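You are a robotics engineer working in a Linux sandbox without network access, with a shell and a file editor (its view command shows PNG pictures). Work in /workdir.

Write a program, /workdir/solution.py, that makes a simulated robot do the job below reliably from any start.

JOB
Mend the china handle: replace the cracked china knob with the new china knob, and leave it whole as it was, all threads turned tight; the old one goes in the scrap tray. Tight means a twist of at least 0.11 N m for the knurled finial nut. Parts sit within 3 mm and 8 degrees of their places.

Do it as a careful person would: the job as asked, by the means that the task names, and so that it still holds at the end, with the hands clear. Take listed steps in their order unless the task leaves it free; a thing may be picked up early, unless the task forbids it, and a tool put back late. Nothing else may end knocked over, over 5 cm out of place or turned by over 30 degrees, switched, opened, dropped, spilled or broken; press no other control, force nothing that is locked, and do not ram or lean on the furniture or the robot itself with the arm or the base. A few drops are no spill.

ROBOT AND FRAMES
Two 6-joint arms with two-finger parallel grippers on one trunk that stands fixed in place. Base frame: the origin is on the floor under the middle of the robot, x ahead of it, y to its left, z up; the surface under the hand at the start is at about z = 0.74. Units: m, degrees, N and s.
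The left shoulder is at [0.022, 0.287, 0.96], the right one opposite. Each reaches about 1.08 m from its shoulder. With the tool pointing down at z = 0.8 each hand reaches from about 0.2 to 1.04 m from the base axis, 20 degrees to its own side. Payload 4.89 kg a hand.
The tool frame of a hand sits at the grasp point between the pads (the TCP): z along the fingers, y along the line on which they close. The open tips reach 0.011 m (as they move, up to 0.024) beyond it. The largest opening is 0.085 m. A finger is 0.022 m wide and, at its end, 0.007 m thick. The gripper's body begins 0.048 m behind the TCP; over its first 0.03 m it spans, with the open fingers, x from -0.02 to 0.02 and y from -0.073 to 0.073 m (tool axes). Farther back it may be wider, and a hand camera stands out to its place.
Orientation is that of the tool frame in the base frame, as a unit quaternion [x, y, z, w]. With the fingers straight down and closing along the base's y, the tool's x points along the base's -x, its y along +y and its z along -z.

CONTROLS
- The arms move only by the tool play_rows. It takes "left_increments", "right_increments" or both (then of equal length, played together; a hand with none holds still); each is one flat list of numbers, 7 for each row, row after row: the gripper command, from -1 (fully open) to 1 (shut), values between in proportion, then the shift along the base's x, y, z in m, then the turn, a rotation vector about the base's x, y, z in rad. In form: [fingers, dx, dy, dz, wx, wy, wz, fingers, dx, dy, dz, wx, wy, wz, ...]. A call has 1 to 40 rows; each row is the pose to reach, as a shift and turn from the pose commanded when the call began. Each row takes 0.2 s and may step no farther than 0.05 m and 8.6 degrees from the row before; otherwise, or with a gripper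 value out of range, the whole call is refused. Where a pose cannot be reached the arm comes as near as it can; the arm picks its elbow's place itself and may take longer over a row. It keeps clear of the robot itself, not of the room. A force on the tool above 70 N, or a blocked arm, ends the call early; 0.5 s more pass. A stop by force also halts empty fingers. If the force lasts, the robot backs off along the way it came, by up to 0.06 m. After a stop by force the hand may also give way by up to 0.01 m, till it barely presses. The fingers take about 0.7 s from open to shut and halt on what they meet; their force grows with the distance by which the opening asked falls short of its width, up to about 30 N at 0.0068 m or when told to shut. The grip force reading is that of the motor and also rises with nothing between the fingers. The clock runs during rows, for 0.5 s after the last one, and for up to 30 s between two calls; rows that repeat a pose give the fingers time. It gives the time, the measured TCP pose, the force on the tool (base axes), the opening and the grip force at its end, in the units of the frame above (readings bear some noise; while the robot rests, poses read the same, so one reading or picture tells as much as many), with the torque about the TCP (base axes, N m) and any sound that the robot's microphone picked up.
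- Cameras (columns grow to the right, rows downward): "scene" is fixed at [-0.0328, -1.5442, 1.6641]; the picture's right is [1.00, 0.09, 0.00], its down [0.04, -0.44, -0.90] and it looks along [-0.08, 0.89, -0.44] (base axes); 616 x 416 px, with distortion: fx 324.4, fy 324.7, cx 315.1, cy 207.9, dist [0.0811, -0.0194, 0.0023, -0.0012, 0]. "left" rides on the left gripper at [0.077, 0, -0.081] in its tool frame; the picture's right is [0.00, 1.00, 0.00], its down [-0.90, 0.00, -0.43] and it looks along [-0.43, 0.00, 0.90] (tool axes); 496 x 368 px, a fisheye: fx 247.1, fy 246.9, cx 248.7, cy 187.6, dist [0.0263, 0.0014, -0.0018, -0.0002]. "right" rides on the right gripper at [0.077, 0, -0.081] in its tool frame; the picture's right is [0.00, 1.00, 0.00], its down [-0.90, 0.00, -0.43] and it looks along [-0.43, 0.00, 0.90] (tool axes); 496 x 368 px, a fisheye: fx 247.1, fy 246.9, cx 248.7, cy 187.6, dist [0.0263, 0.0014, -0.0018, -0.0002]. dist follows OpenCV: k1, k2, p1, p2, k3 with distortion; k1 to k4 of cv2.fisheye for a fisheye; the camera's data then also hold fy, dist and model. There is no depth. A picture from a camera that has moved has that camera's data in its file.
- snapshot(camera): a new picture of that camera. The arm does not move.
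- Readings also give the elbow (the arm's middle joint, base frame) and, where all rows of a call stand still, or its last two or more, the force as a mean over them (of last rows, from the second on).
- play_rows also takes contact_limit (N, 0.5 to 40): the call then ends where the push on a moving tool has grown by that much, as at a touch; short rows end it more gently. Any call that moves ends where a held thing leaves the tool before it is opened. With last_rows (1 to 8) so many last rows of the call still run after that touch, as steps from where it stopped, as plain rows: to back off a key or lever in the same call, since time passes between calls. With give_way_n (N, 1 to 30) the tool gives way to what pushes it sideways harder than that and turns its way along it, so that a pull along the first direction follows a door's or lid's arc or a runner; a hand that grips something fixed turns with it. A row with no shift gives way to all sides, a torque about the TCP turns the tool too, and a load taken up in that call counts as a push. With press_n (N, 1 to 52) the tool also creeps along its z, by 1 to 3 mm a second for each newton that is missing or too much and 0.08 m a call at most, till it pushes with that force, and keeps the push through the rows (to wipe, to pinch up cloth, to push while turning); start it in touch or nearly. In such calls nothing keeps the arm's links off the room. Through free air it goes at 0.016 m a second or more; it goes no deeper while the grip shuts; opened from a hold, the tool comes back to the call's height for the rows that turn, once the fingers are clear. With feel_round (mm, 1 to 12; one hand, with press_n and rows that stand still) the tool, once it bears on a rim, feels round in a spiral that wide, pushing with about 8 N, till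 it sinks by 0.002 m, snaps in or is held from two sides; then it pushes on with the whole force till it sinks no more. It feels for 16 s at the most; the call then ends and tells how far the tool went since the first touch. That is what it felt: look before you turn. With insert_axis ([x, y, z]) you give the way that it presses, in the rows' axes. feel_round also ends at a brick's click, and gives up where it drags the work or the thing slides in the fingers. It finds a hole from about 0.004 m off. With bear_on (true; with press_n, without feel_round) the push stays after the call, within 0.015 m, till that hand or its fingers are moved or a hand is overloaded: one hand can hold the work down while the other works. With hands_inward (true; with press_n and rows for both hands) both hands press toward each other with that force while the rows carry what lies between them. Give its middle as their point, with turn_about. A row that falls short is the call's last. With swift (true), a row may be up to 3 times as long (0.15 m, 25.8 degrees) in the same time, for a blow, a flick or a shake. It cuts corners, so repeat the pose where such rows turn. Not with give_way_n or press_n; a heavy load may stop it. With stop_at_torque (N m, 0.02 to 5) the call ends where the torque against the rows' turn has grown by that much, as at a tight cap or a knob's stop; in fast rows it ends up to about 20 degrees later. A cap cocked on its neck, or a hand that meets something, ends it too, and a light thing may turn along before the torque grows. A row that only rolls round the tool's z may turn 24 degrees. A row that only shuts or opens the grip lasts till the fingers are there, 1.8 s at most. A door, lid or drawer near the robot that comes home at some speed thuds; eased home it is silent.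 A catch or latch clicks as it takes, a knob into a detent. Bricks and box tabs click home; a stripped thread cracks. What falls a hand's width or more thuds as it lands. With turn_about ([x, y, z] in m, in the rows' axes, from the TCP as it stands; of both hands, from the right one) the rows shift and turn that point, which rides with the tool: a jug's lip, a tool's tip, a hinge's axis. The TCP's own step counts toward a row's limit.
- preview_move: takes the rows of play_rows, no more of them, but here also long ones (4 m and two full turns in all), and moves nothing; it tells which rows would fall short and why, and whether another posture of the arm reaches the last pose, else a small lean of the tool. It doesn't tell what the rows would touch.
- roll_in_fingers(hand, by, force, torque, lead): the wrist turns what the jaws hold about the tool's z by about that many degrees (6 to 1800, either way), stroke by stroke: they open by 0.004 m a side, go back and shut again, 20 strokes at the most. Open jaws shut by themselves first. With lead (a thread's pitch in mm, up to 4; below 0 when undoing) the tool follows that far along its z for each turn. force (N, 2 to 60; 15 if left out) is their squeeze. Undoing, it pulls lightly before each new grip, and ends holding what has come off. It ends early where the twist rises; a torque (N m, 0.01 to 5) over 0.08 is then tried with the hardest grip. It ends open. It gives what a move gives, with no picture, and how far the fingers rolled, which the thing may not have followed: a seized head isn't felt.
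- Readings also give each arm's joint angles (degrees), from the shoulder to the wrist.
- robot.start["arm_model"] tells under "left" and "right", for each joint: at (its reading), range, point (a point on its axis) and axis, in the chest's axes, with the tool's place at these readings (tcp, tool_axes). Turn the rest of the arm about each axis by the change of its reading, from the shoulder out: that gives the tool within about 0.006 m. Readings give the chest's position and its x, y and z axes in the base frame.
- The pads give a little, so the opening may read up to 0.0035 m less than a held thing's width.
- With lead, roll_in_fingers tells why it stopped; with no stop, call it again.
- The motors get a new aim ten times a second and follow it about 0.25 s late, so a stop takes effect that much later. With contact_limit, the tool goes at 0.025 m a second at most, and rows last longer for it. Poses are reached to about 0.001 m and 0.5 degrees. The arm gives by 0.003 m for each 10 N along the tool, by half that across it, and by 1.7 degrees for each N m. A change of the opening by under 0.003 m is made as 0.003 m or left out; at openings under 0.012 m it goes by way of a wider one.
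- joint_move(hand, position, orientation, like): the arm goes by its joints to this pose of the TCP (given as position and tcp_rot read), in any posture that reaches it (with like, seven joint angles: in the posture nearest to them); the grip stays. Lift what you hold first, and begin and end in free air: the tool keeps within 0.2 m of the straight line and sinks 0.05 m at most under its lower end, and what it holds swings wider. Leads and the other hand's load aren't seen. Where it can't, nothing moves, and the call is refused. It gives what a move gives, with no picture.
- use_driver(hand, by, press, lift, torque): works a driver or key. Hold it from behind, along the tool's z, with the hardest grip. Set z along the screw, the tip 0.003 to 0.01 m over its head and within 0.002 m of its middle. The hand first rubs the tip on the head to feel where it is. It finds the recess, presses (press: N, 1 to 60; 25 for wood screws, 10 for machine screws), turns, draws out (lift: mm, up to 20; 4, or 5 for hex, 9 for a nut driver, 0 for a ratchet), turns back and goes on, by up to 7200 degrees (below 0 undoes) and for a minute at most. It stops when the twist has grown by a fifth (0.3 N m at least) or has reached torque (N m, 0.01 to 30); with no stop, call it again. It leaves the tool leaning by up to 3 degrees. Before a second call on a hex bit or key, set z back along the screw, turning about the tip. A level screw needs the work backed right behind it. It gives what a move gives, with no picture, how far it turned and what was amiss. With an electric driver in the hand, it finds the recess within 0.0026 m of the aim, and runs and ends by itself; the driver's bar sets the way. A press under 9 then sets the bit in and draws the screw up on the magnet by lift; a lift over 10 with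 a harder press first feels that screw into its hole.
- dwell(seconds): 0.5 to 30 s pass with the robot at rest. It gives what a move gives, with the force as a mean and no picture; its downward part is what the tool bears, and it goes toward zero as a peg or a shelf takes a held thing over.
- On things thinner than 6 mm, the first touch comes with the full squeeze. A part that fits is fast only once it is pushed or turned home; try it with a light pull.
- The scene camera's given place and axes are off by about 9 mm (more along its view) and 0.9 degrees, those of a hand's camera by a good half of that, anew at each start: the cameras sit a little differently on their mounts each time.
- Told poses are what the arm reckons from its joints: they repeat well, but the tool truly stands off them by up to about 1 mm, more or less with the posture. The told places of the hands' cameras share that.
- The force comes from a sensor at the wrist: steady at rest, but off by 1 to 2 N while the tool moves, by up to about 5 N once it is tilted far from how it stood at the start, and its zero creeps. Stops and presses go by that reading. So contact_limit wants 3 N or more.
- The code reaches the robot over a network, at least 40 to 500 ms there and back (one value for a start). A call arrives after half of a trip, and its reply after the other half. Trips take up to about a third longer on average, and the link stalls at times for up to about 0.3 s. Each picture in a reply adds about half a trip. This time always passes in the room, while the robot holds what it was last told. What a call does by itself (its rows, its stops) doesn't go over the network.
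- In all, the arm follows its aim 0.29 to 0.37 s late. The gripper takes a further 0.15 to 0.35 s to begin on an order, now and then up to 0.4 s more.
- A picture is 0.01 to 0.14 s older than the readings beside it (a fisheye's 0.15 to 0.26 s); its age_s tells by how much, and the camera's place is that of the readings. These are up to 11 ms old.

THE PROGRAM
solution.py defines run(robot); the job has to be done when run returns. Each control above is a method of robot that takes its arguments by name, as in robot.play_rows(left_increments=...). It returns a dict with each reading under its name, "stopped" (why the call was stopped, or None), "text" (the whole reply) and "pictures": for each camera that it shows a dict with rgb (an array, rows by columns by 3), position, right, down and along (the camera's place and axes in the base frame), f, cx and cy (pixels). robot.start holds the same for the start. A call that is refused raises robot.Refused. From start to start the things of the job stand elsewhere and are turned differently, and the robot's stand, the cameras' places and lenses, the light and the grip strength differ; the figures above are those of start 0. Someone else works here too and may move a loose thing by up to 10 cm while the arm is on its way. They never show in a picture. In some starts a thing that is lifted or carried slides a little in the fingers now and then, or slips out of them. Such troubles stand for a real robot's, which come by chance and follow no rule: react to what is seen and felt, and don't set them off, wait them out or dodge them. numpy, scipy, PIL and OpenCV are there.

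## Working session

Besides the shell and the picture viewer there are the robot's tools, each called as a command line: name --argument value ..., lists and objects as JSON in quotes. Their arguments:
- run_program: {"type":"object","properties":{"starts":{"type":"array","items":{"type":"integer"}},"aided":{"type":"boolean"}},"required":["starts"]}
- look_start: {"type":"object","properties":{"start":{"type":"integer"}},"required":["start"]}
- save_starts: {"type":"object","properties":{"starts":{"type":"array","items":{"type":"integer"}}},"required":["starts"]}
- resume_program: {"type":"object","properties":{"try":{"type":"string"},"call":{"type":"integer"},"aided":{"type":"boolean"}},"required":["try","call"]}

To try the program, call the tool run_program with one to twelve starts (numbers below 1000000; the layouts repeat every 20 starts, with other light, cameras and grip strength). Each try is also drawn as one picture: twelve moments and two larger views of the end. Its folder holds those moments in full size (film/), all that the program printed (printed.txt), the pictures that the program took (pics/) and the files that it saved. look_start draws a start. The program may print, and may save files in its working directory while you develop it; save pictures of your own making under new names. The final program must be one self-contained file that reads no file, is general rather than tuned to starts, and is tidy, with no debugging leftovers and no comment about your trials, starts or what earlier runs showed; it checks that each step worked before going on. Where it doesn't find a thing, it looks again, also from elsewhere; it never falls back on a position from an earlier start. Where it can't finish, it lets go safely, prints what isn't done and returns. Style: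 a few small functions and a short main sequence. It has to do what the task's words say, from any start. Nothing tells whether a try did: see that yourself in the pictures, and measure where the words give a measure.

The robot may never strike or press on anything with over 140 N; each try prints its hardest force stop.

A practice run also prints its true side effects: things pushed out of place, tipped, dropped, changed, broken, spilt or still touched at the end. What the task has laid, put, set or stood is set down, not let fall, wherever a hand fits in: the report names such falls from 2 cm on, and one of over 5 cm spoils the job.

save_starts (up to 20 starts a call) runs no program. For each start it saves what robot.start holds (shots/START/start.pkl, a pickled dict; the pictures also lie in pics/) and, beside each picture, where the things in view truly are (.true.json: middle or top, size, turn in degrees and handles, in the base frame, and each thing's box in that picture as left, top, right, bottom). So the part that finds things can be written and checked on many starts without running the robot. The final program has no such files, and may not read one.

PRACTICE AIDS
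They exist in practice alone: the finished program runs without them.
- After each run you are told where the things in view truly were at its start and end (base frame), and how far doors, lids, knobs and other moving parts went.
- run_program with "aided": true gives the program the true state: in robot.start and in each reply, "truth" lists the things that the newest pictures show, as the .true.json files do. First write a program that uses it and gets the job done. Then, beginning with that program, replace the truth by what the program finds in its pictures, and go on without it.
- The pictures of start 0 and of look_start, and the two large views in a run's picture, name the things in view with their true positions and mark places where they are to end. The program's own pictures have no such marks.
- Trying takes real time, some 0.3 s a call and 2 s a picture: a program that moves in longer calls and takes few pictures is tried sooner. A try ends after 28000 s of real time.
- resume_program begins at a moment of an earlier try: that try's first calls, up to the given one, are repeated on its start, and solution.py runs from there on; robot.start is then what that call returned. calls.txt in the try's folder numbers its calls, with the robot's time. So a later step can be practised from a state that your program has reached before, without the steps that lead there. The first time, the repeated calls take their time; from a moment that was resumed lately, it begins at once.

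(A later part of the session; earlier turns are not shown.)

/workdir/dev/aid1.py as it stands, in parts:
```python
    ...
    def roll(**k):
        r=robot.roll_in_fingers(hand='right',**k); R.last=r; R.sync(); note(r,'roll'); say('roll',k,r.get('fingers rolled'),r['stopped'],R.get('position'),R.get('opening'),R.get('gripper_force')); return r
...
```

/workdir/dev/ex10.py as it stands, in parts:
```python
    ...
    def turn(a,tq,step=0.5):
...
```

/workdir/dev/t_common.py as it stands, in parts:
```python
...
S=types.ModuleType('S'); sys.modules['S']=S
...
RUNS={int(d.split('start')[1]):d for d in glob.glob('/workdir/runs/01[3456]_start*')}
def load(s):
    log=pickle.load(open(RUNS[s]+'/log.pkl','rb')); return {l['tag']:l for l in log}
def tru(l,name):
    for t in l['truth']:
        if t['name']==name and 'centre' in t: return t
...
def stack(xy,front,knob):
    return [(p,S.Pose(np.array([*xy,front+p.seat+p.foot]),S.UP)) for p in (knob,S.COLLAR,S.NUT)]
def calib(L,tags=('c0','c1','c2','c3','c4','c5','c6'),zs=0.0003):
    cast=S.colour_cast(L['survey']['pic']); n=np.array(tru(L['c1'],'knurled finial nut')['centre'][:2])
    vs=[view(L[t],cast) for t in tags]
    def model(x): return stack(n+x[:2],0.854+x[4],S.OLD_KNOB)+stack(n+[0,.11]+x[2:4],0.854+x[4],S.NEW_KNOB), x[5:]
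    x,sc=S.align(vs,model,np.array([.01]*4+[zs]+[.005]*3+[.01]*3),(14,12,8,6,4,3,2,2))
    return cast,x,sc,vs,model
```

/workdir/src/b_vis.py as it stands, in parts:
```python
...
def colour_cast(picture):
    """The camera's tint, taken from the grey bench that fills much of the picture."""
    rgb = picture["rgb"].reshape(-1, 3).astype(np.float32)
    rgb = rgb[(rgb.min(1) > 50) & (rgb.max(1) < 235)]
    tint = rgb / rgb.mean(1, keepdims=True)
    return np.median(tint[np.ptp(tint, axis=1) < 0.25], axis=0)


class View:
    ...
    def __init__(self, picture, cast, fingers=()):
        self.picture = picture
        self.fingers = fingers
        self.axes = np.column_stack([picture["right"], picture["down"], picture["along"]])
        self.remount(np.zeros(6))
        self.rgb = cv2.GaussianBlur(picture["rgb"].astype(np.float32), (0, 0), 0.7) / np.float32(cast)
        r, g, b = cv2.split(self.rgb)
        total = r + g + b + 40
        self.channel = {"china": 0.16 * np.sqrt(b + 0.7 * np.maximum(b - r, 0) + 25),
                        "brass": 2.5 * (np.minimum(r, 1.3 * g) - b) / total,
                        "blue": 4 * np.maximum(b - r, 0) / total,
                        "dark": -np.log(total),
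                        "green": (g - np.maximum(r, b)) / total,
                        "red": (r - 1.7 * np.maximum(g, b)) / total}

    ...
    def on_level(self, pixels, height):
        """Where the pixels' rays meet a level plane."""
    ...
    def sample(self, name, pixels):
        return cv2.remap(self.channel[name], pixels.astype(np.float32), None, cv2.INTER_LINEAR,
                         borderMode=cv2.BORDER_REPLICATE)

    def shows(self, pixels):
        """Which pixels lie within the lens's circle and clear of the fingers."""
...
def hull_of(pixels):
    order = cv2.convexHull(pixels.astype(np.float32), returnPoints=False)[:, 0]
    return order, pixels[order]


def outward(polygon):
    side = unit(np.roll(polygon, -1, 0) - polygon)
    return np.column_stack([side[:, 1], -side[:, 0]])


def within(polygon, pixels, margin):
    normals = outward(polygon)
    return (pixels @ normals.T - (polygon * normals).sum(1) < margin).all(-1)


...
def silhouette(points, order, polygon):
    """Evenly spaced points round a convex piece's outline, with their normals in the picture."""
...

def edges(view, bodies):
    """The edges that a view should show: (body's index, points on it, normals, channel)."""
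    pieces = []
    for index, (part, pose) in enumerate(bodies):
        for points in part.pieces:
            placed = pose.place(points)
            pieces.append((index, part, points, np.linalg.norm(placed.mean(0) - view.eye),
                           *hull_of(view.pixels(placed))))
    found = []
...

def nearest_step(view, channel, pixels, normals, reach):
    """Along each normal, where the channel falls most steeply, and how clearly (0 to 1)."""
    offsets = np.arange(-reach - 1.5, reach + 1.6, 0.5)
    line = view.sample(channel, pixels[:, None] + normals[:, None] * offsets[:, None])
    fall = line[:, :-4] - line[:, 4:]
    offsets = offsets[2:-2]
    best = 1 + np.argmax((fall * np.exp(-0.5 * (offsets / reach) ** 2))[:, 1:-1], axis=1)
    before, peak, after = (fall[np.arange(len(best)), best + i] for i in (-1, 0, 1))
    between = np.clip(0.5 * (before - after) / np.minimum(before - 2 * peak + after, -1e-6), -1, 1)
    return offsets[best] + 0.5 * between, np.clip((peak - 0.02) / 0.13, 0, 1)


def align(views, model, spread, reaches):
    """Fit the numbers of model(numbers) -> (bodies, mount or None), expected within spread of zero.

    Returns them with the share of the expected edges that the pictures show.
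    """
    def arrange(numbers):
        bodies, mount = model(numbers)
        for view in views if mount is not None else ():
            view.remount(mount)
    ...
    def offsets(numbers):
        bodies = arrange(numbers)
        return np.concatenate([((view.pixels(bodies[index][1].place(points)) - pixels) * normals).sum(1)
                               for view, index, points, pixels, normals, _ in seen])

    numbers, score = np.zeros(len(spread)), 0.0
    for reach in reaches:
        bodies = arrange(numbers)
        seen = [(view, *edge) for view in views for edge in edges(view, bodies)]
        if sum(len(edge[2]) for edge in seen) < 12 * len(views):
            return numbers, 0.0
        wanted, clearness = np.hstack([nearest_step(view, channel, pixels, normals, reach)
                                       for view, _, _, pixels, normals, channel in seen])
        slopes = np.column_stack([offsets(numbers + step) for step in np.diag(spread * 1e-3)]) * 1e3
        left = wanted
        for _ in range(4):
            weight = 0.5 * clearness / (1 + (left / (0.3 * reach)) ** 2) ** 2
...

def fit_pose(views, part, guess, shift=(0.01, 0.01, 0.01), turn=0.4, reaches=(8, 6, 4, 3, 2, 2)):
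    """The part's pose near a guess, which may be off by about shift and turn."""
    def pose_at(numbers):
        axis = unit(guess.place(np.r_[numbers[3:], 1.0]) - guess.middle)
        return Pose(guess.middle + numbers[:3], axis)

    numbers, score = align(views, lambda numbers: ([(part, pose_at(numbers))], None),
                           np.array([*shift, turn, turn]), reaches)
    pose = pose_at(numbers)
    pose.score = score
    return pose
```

View /workdir/dev/m.png

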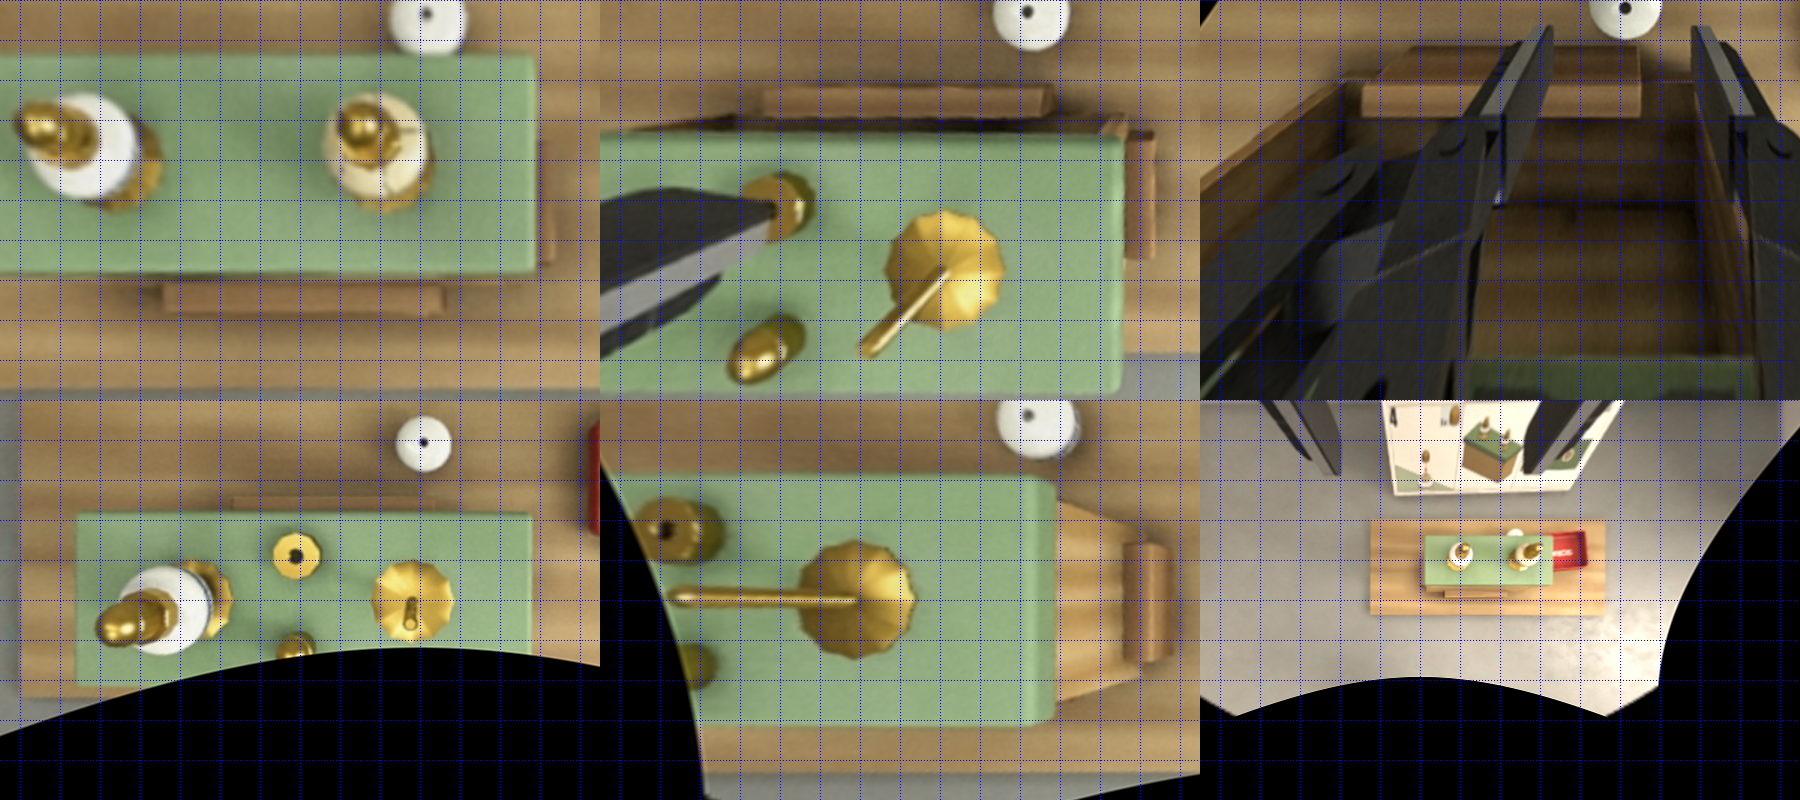

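```bash
cd /workdir/src; cat > a_head.py <<'E'
"""Mend the china handle: swap the cracked knob for the new one and do the nut up tight.

The right hand does the work. Its camera finds each part by fitting the part's known outline to
pictures from two sides; heights, the stud and the twist are felt. Lengths are in metres.
"""
from dataclasses import dataclass
from functools import lru_cache
from itertools import product

import cv2
import numpy as np
from scipy.spatial.transform import Rotation

UP = np.array([0.0, 0.0, 1.0])
TABLE = 0.74                    # about the height of the bench top
BOARD_HEIGHT = 0.009            # these three above the bench top
BATTEN_HEIGHT = 0.039
FRONT_HEIGHT = 0.114
FRONT_HALF = (0.116, 0.045)     # half the length and width of the drawer's front
BOARD_HALF = (0.28, 0.115)
TRAY_HALF = (0.05, 0.0425)
TRAY_HEIGHT, TRAY_DEPTH = 0.022, 0.018
KNOB_SPAN = 0.055               # each knob from the front's middle
STUD_HEIGHT = 0.046             # the stud's end above the front
STUD_LEAD = 0.002               # how far the nut sinks onto the stud before the thread takes
PITCH_MM = 1.0
TIGHT = 0.11                    # N m
SEEN = 0.45                     # the share of a part's outline that must show in the pictures


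class Trouble(Exception):
    """A step did not work and may be tried again."""


def unit(v):
    return v / (np.linalg.norm(v, axis=-1, keepdims=True) + 1e-12)


def apart(a, b):
    """The distance in plan."""
    return np.linalg.norm((a - b)[..., :2], axis=-1)


def tilt_of(axis):
    return np.degrees(np.arccos(np.clip(axis[2], -1, 1)))


def heading(degrees):
    return np.array([np.cos(np.radians(degrees)), np.sin(np.radians(degrees)), 0.0])


def at_height(point, height):
    return np.array([point[0], point[1], height])


# ---------------------------------------------------------------- the parts

def rings(*profile):
    """Points on circles about z, given as (radius, height) in mm."""
    return np.array([r * heading(a) + h * UP for r, h in profile for a in range(0, 360, 10)]) / 1000


@dataclass(eq=False)
class Part:
    """A body of revolution about z, with its origin at the middle of the place to grip."""
    name: str
    stuff: str          # "china" or "brass"
    pieces: list        # convex pieces of its shape
    width: float
    foot: float         # from the origin down to its underside
    seat: float         # its underside above the drawer's front, once fitted
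    bite: float = 0.0   # how far the fingertips pass the origin
    rights: float = 0.0  # let go within this tilt, it comes to stand upright
    marks: tuple = ()   # (ring, the same ring shifted off the mark, surface normal, colour channel)


def china_knob(name):
    head = rings((9.5, -10.8), (14.5, -8.6), (18.3, -5.6), (19.5, -2.0), (19.8, 0.6), (19.2, 3.8),
                 (17.0, 7.0), (12.5, 9.0), (6.0, 9.6))
    neck = rings((9.3, -17.5), (8.6, -10.3))
    marks = ((rings((19.5, 0.8)), rings((19.5, 1.8)), (1, 0.1), "blue"),
             (rings((19.4, -1.6)), rings((19.4, -2.6)), (1, -0.2), "blue"),
             (rings((2.8, 9.5)), rings((3.8, 9.5)), (0, 1), "dark"),
             (rings((2.8, -17.5)), rings((3.8, -17.5)), (0, -1), "dark"))
    return Part(name, "china", [head, neck], 0.039, 0.0175, 0.003, 0.0065, 10, marks)


NEW_KNOB = china_knob("new knob")
OLD_KNOB = china_knob("cracked knob")
COLLAR = Part("collar", "brass", [rings((10.7, -3.8), (10.7, 3.8))], 0.023, 0.004, 0.030, 0.0028, 40)
NUT = Part("nut", "brass", [rings((7.9, -6.8), (7.8, 4), (6.5, 7.3), (4.7, 9.5), (2, 10.8))],
           0.017, 0.007, 0.038, 0.0052, 20)
ROSE = Part("rose and stud", "brass", [rings((19.6, 0), (19.6, 1), (9, 3)), rings((2, 36), (2, 46))], 0.04, 0, 0)


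@dataclass
class Pose:
    middle: np.ndarray
    axis: np.ndarray
    score: float = 0.0      # how well the pictures bore it out; 0 for a mere guess

    def place(self, points):
        side = unit(np.cross(UP, self.axis) * 1e6 + [1e-3, 0, 0])
        return Rotation.from_rotvec(side * np.radians(tilt_of(self.axis))).apply(points) + self.middle


def seated(part, stud):
    return Pose(stud + (part.seat + part.foot) * UP, UP, 1.0)


def handle(stud, parts):
    """A stud with these parts on it, as (part, pose) from the bottom up."""
    return [(part, seated(part, stud)) for part in (ROSE, *parts)]
E
python - <<'E'
f='b_vis.py'; t=open(f).read()
a=t.index('def edges(view, bodies):'); b=t.index('def nearest_step')
t=t[:a]+'''def edges(view, bodies, others=()):
    """The edges of the bodies that a view should show: (body's index, points, pixels, normals, channel)."""
    pieces = []
    for index, (part, pose) in enumerate([*bodies, *others]):
        for points in part.pieces:
            placed = pose.place(points)
            pieces.append((index, part, points, np.linalg.norm(placed.mean(0) - view.eye),
                           *hull_of(view.pixels(placed))))
    found = []
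    for index, part, points, depth, order, polygon in pieces:
        hiders = [p[5] for p in pieces if p[5] is not polygon and (p[3] < depth or p[1].stuff == part.stuff)]
        if index < len(bodies):
            found.append((index, *silhouette(points, order, polygon), part.stuff, hiders))
    for index, (part, pose) in enumerate(bodies):
        hiders = [p[5] for p in pieces if p[0] != index and p[3] < np.linalg.norm(pose.middle - view.eye)]
        for ring, beside, (out, up), channel in part.marks:
            placed = pose.place(ring)
            normal = pose.place(out * unit(ring * [1, 1, 0]) + up * UP) - pose.middle
            facing = (unit(normal) * unit(view.eye - placed)).sum(1) > 0.25
            pixels = view.pixels(placed)
            normals = outward(pixels)
            normals = unit(normals + np.roll(normals, 1, 0))
            normals *= np.sign((normals * (view.pixels(pose.place(beside)) - pixels)).sum(1))[:, None]
            found.append((index, ring[facing], normals[facing], channel, hiders))
    for index, points, normals, channel, hiders in found:
        if len(points):
            pixels = view.pixels(bodies[index][1].place(points))
            clear = view.shows(pixels)
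            for polygon in hiders:
                clear &= ~within(polygon, pixels, 1.0)
            if clear.any():
                yield index, points[clear], pixels[clear], normals[clear], channel


'''+t[b:]
t=t.replace("def align(views, model, spread, reaches):","def align(views, model, spread, reaches, others=()):").replace("for edge in edges(view, bodies)]","for edge in edges(view, bodies, others)]")
a=t.index('def fit_pose')
t=t[:a]+'''def fit_pose(views, part, guess, others=(), shift=(0.008,) * 3, turn=0.4, reaches=(8, 6, 4, 3, 2, 2)):
    """The part's pose near a guess, which may be off by about shift and turn."""
    def pose_at(numbers):
        axis = unit(guess.place(np.r_[numbers[3:], 1.0]) - guess.middle)
        return Pose(guess.middle + numbers[:3], axis)

    near = [body for body in others if apart(body[1].middle, guess.middle) < 0.07]
    numbers, score = align(views, lambda numbers: ([(part, pose_at(numbers))], None),
                           np.array([*shift, turn, turn]), reaches, near)
    pose = pose_at(numbers)
    pose.score = score
    return pose


def best_pose(views, part, middle, others):
    """The part's pose near a point, whichever way it lies; upright where that fits as well as any."""
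    upright = fit_pose(views, part, Pose(middle, UP), others, turn=0.02)
    axes = [np.sin(tilt) * heading(yaw) + np.cos(tilt) * UP
            for tilt in np.radians([50, 90, 130]) for yaw in range(0, 360, 45)]
    tried = [fit_pose(views, part, Pose(middle, axis), others, reaches=(8, 5, 3)) for axis in (UP, -UP, *axes)]
    tried.sort(key=lambda pose: -pose.score)
    lying = max((fit_pose(views, part, pose, others, reaches=(4, 3, 2, 2)) for pose in tried[:4]),
                key=lambda pose: pose.score)
    if part is COLLAR and lying.axis[2] < 0:
        lying.axis = -lying.axis
    return lying if lying.score > upright.score + 0.05 and tilt_of(lying.axis) > 5 else upright


def wear(view, pose):
    """How cracked and yellowed a knob's head looks."""
    head = pose.place(rings(*((r, 9.8 * np.sqrt(1 - (r / 20.5) ** 2)) for r in np.arange(13, 18, 0.5))))
    pixels = view.pixels(head[(head - pose.middle) @ (view.eye - pose.middle) > 0])[None]
    return np.percentile(view.sample("brass", pixels), 30) + np.mean(view.sample("cracks", pixels))
'''
t=t.replace('''                        "dark": -np.log(total),
''','''                        "dark": -np.log(total),
                        "cracks": cv2.morphologyEx(np.log(total), cv2.MORPH_BLACKHAT, np.ones((5, 5), np.uint8)),
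''')
open(f,'w').write(t)
E
cat > c_bench.py <<'E'


# ---------------------------------------------------------------- the bench

@dataclass
class Block:
    """Something that stands on the bench: a rectangle in plan, widened by a radius."""
    top: np.ndarray             # the middle of its top
    half: tuple = (0.0, 0.0)
    yaw: float = 0.0
    radius: float = 0.0

    def at(self, along, across, up=0.0):
        return self.top + along * heading(self.yaw) + across * heading(self.yaw - 90) + up * UP

    def local(self, points):
        return (points - self.top) @ np.column_stack([heading(self.yaw), heading(self.yaw - 90)])

    def aside(self, points):
        outside = np.maximum(np.abs(self.local(points)) - self.half, 0)
        return np.maximum(np.hypot(outside[..., 0], outside[..., 1]) - self.radius, 0)

    def room(self, points):
        """The least gap to the points. Heights are better known than places, so they count fivefold."""
        return np.hypot(self.aside(points), 5 * np.maximum(points[:, 2] - self.top[2], 0)).min()


def find_patch(view, channel, threshold, height, half):
    """The level rectangle of one colour that is nearest to this size, and how far its size is off."""
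    outlines, _ = cv2.findContours((view.channel[channel] > threshold).astype(np.uint8),
                                   cv2.RETR_EXTERNAL, cv2.CHAIN_APPROX_NONE)
    found = [(None, np.inf)]
    for outline in sorted(outlines, key=cv2.contourArea)[-4:]:
        middle, size, yaw = cv2.minAreaRect(view.on_level(outline[:, 0], height)[:, :2].astype(np.float32))
        yaw = (yaw + 90 * (size[0] < size[1])) % 180
        found.append((Block(at_height(middle, height), half, yaw),
                      np.abs(np.array([max(size), min(size)]) / 2 / half - 1).max()))
    return min(found, key=lambda patch: patch[1])


class Bench:
    """What is known of the things on the bench."""

    def __init__(self, front, board):
        self.front, self.board, self.tray = front, board, None
        self.stud, self.other_stud = front.at(-KNOB_SPAN, 0), front.at(KNOB_SPAN, 0)
        self.poses = {}         # where each loose part was last

    @property
    def table(self):
        return self.front.top[2] - FRONT_HEIGHT

    def shift(self, by):
        """Move the drawer and its board."""
        for point in (self.front.top, self.board.top, self.stud, self.other_stud):
            point += by

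    def on_stud(self, point):
        return apart(point, self.stud) < 0.008

    def bodies(self, but=None):
        fixed = handle(self.stud, []) + handle(self.other_stud, [NEW_KNOB, COLLAR, NUT])
        return fixed + [(part, pose) for part, pose in self.poses.items() if part is not but]

    def furniture(self):
        battens = at_height(self.front.top, self.table + BATTEN_HEIGHT)
        blocks = [Block(at_height(battens, self.table), radius=9), self.board, self.front,
                  Block(battens, (0.127, 0.031), self.front.yaw), Block(battens, (0.07, 0.057), self.front.yaw)]
        if self.tray:
            tray, (a, b) = self.tray, TRAY_HALF
            blocks.append(Block(tray.at(0, 0, -TRAY_DEPTH), TRAY_HALF, tray.yaw))
            blocks += [Block(tray.at(x, y), (a * (x == 0), b * (y == 0)), tray.yaw, 0.002)
                       for x, y in ((a, 0), (-a, 0), (0, b), (0, -b))]
        return blocks

    def blocks(self, but=None):
        pieces = [pose.place(points) for part, pose in self.bodies(but) for points in part.pieces]
        return self.furniture() + [Block(at_height(p.mean(0), p[:, 2].max()), radius=apart(p, p.mean(0)).max())
                                   for p in pieces]

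    def floor(self, points):
        """The height of the furniture under the points."""
        return np.max([np.where(block.aside(points) == 0, block.top[2], 0) for block in self.furniture()], axis=0)

    def below(self, part, point):
        """Where a part that slips at this point is to be looked for first."""
        if not self.on_stud(point):
            return Pose(at_height(point, self.floor(point) + part.foot), UP)
        if part is NUT:
            return Pose(self.stud + (STUD_HEIGHT - STUD_LEAD + part.foot) * UP, UP)
        return Pose(seated(part, self.stud).middle, UP)

    def settle(self, part, pose):
        """Correct a pose's height so that the part rests on what is just under it."""
        lowest = pose.place(np.vstack(part.pieces))[:, 2].min()
        gap = min((lowest - block.top[2] for block in self.blocks(part) if block.aside(pose.middle) < 0.012), key=abs)
        return Pose(pose.middle - gap * UP, pose.axis, pose.score) if abs(gap) < 0.0035 else pose

    def crowding(self, points, blocks):
        """A cost that grows as the points near a block, or the leaflet that leans back behind the board."""
        room = np.array([block.room(points) for block in blocks])
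        beyond = self.board.local(points)[:, 1] - BOARD_HALF[1] - 0.6 * (points[:, 2] - self.table)
        return 5 * np.exp(-room / 0.006).sum() + 100 * (room.min() < 0.001) + 200 * max(beyond.max() + 0.01, 0)

    def hides(self, point, eye, part):
        sight = point + np.linspace(0.004, 0.2, 50)[:, None] * unit(eye - point)
        return any(block.room(sight) == 0 for block in self.blocks(part))

    def sightings(self, views, part, around, reach):
        """Spots that stand out from their surroundings as the part would, the clearest first."""
        steps = np.arange(-reach, reach, part.width / 6)
        grid = around + np.stack([*np.meshgrid(steps, steps), np.zeros((len(steps),) * 2)], axis=-1)
        grid[..., 2] = self.floor(grid) + 0.4 * part.width
        circle = np.array([part.width / 2 * heading(a) for a in range(0, 360, 40)])
        contrast = 0
        for view in views:
            inner, outer = (np.sort([view.sample(part.stuff, view.pixels(grid + size * offset)) for offset in circle], 0)
                            for size in (0.5, 1.5))
            contrast += (inner[3] - outer[-3]) * view.shows(view.pixels(grid)) / len(views)
        contrast = cv2.GaussianBlur(contrast, (0, 0), 0.8)
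        peaks = (contrast == cv2.dilate(contrast, np.ones((7, 7)))) & (contrast > 0.05)
        peaks &= self.board.local(grid)[..., 1] < BOARD_HALF[1] + 0.07
        known = [hull_of(views[0].pixels(pose.place(points)))[1]
                 for body, pose in self.bodies(part) if body.stuff == part.stuff for points in body.pieces]
        return [spot for spot in grid[peaks][np.argsort(-contrast[peaks])][:20]
                if not self.hides(spot, views[0].eye, part)
                and not any(within(polygon, views[0].pixels(spot), 2) for polygon in known)]
E
cd ../dev; cat > t_find.py <<'E'
from t_common import *
for s in sorted(RUNS):
    L=load(s); l=L['survey']; cast=S.colour_cast(l['pic']); v=view(l,cast)
    d=np.array(tru(l,'painted drawer')['centre'])
    f,e=S.find_patch(v,'green',0.03,.854,S.FRONT_HALF); b,eb=S.find_patch(v,'brass',0.28,.749,S.BOARD_HALF); t,et=S.find_patch(v,'red',0.05,.771,S.TRAY_HALF)
    print(s,'front',(f.top-d)[:2]*1000,'%.1f %.2f'%(f.yaw,e),'board',(b.top-d-[.02,-.035,0])[:2]*1000,'%.1f %.2f'%(b.yaw,eb),'tray',(t.top-tru(l,'scrap tray')['centre'])[:2]*1000,'%.2f'%et,end=' ')
    B=S.Bench(f,b); B.tray=t; B.poses={p:S.seated(p,B.stud) for p in (S.OLD_KNOB,S.COLLAR,S.NUT)}
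    t0=time.time(); sp=B.sightings([v],S.NEW_KNOB,f.top,.4); k=np.array((tru(l,'china knob') or tru(L['k0'],'china knob'))['centre'])
    print('knob',[int(S.apart(p,k)*1000) for p in sp[:4]],'%.1fs'%(time.time()-t0),end=' ')
    cast,x,sc,vs,model=calib(L); bd=model(x)[0]
    print('wear',['%.2f %.2f'%(S.wear(w,bd[0][1]),S.wear(w,bd[3][1])) for w in vs[:1]])
E
python t_find.py
```

```text
1 front [-4.1 -1.8] 89.6 0.01 board [-4.1 -2.5] 89.6 0.01 tray [-4.7 -3.6] 0.02 knob [14, 283, 331, 138] 0.1s wear ['0.18 -0.03']
2 front [ 2.9 -4.3] 90.1 0.02 board [ 4.4 -5.1] 90.1 0.01 tray [ 2.8 -5.7] 0.03 knob [9, 306, 299, 64] 0.0s wear ['0.16 -0.05']
3 front [-1.   4.5] 90.3 0.04 board [0.4 6.6] 90.5 0.02 tray [0.2 8.5] 0.02 knob [2, 130, 316, 357] 0.1s wear ['0.17 -0.04']
4 front [-1.6  0.1] 90.0 0.04 board [-1.1  3. ] 89.8 0.02 tray [-2.8  3.3] 0.01 knob [6, 101, 39, 209] 0.1s wear ['0.14 -0.07']
5 front [-1.2 -6.8] 90.1 0.03 board [-0.9 -6.8] 89.9 0.01 tray [-1.6 -3.8] 0.04 knob [8, 130, 316, 327] 0.0s wear ['0.21 -0.02']
6 front [-10.3   2. ] 90.2 0.05 board [-12.8   5.2] 90.1 0.03 tray [-14.    6.7] 0.01 knob [5, 83, 292, 358] 0.0s wear ['0.21 -0.02']
7 front [-2.4  6.1] 90.4 0.03 board [-1.5  8.8] 90.6 0.01 tray [-2.6  8.1] 0.02 knob [3, 235, 380, 374] 0.1s wear ['0.15 -0.10']
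8 front [-4.3 -4.4] 90.2 0.05 board [-3.6 -3.6] 90.1 0.03 tray [-2.2  2.5] 0.03 knob [2, 285, 220, 232] 0.0s wear ['0.22 0.01']
9 front [-5.1 -4.8] 90.1 0.02 board [-5.  -5.2] 89.9 0.01 tray [-7.3 -5.1] 0.02 knob [4, 170, 122, 143] 0.0s wear ['0.20 -0.01']
10 front [8.5 7.5] 90.1 0.01 board [10.9  9.1] 90.0 0.01 tray [8.8 5.5] 0.04 knob [11, 105, 336, 250] 0.0s wear ['0.10 -0.16']
11 front [-1.  -3.6] 90.0 0.05 board [-0.2 -0.8] 90.2 0.03 tray [0.2 2.9] 0.03 knob [5, 105, 263, 280] 0.1s wear ['0.16 -0.08']
12 front [ 0.3 -1.8] 90.3 0.04 board [2.4 0.7] 90.2 0.02 tray [0.4 2.8] 0.02 knob [4, 286, 278, 296] 0.0s wear ['0.15 -0.02']
13 front [ 7.6 -5.6] 90.1 0.08 board [ 9.2 -4.5] 90.2 0.04 tray [10.1  5.3] 0.06 knob [13, 120, 306, 146] 0.0s wear ['0.18 0.02']
14 front [-6.  -0.8] 90.5 0.03 board [-4.4 -1.9] 90.5 0.01 tray [-5.2 -0.8] 0.02 knob [3, 186, 282, 267] 0.1s wear ['0.17 -0.04']
15 front [-3.5  4.9] 91.0 0.03 board [-2.1  6.1] 90.6 0.02 tray [-2.3  7.5] 0.02 knob [7, 46, 113, 231] 0.1s wear ['0.16 -0.07']
16 front [-0.3 -0.6] 89.7 0.03 board [0.4 1.4] 89.8 0.02 tray [-0.9  0.8] 0.02 knob [1, 131, 291, 273] 0.1s wear ['0.20 0.03']
17 front [ 1.2 -7.3] 90.0 0.07 board [ 2.8 -7. ] 90.1 0.04 tray [-1.1  0.5] 0.02 knob [7, 258, 100, 248] 0.0s wear ['0.09 -0.01']
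18 front [ 3.3 -2.1] 89.6 0.03 board [ 4.8 -0.9] 89.6 0.01 tray [ 0.5 -0.7] 0.03 knob [6, 92, 338, 219] 0.0s wear ['0.20 -0.04']
19 front [-11.2  -0.7] 89.5 0.01 board [-10.8  -2.9] 89.9 0.02 tray [-12.3  -6.1] 0.04 knob [22, 149, 320, 164] 0.0s wear ['0.17 0.01']
20 front [ 1.1 -1.1] 89.8 0.02 board [ 0.7 -0.5] 89.6 0.01 tray [ 0.1 -0.7] 0.03 knob [3, 87, 274, 124] 0.0s wear ['0.11 -0.06']
```

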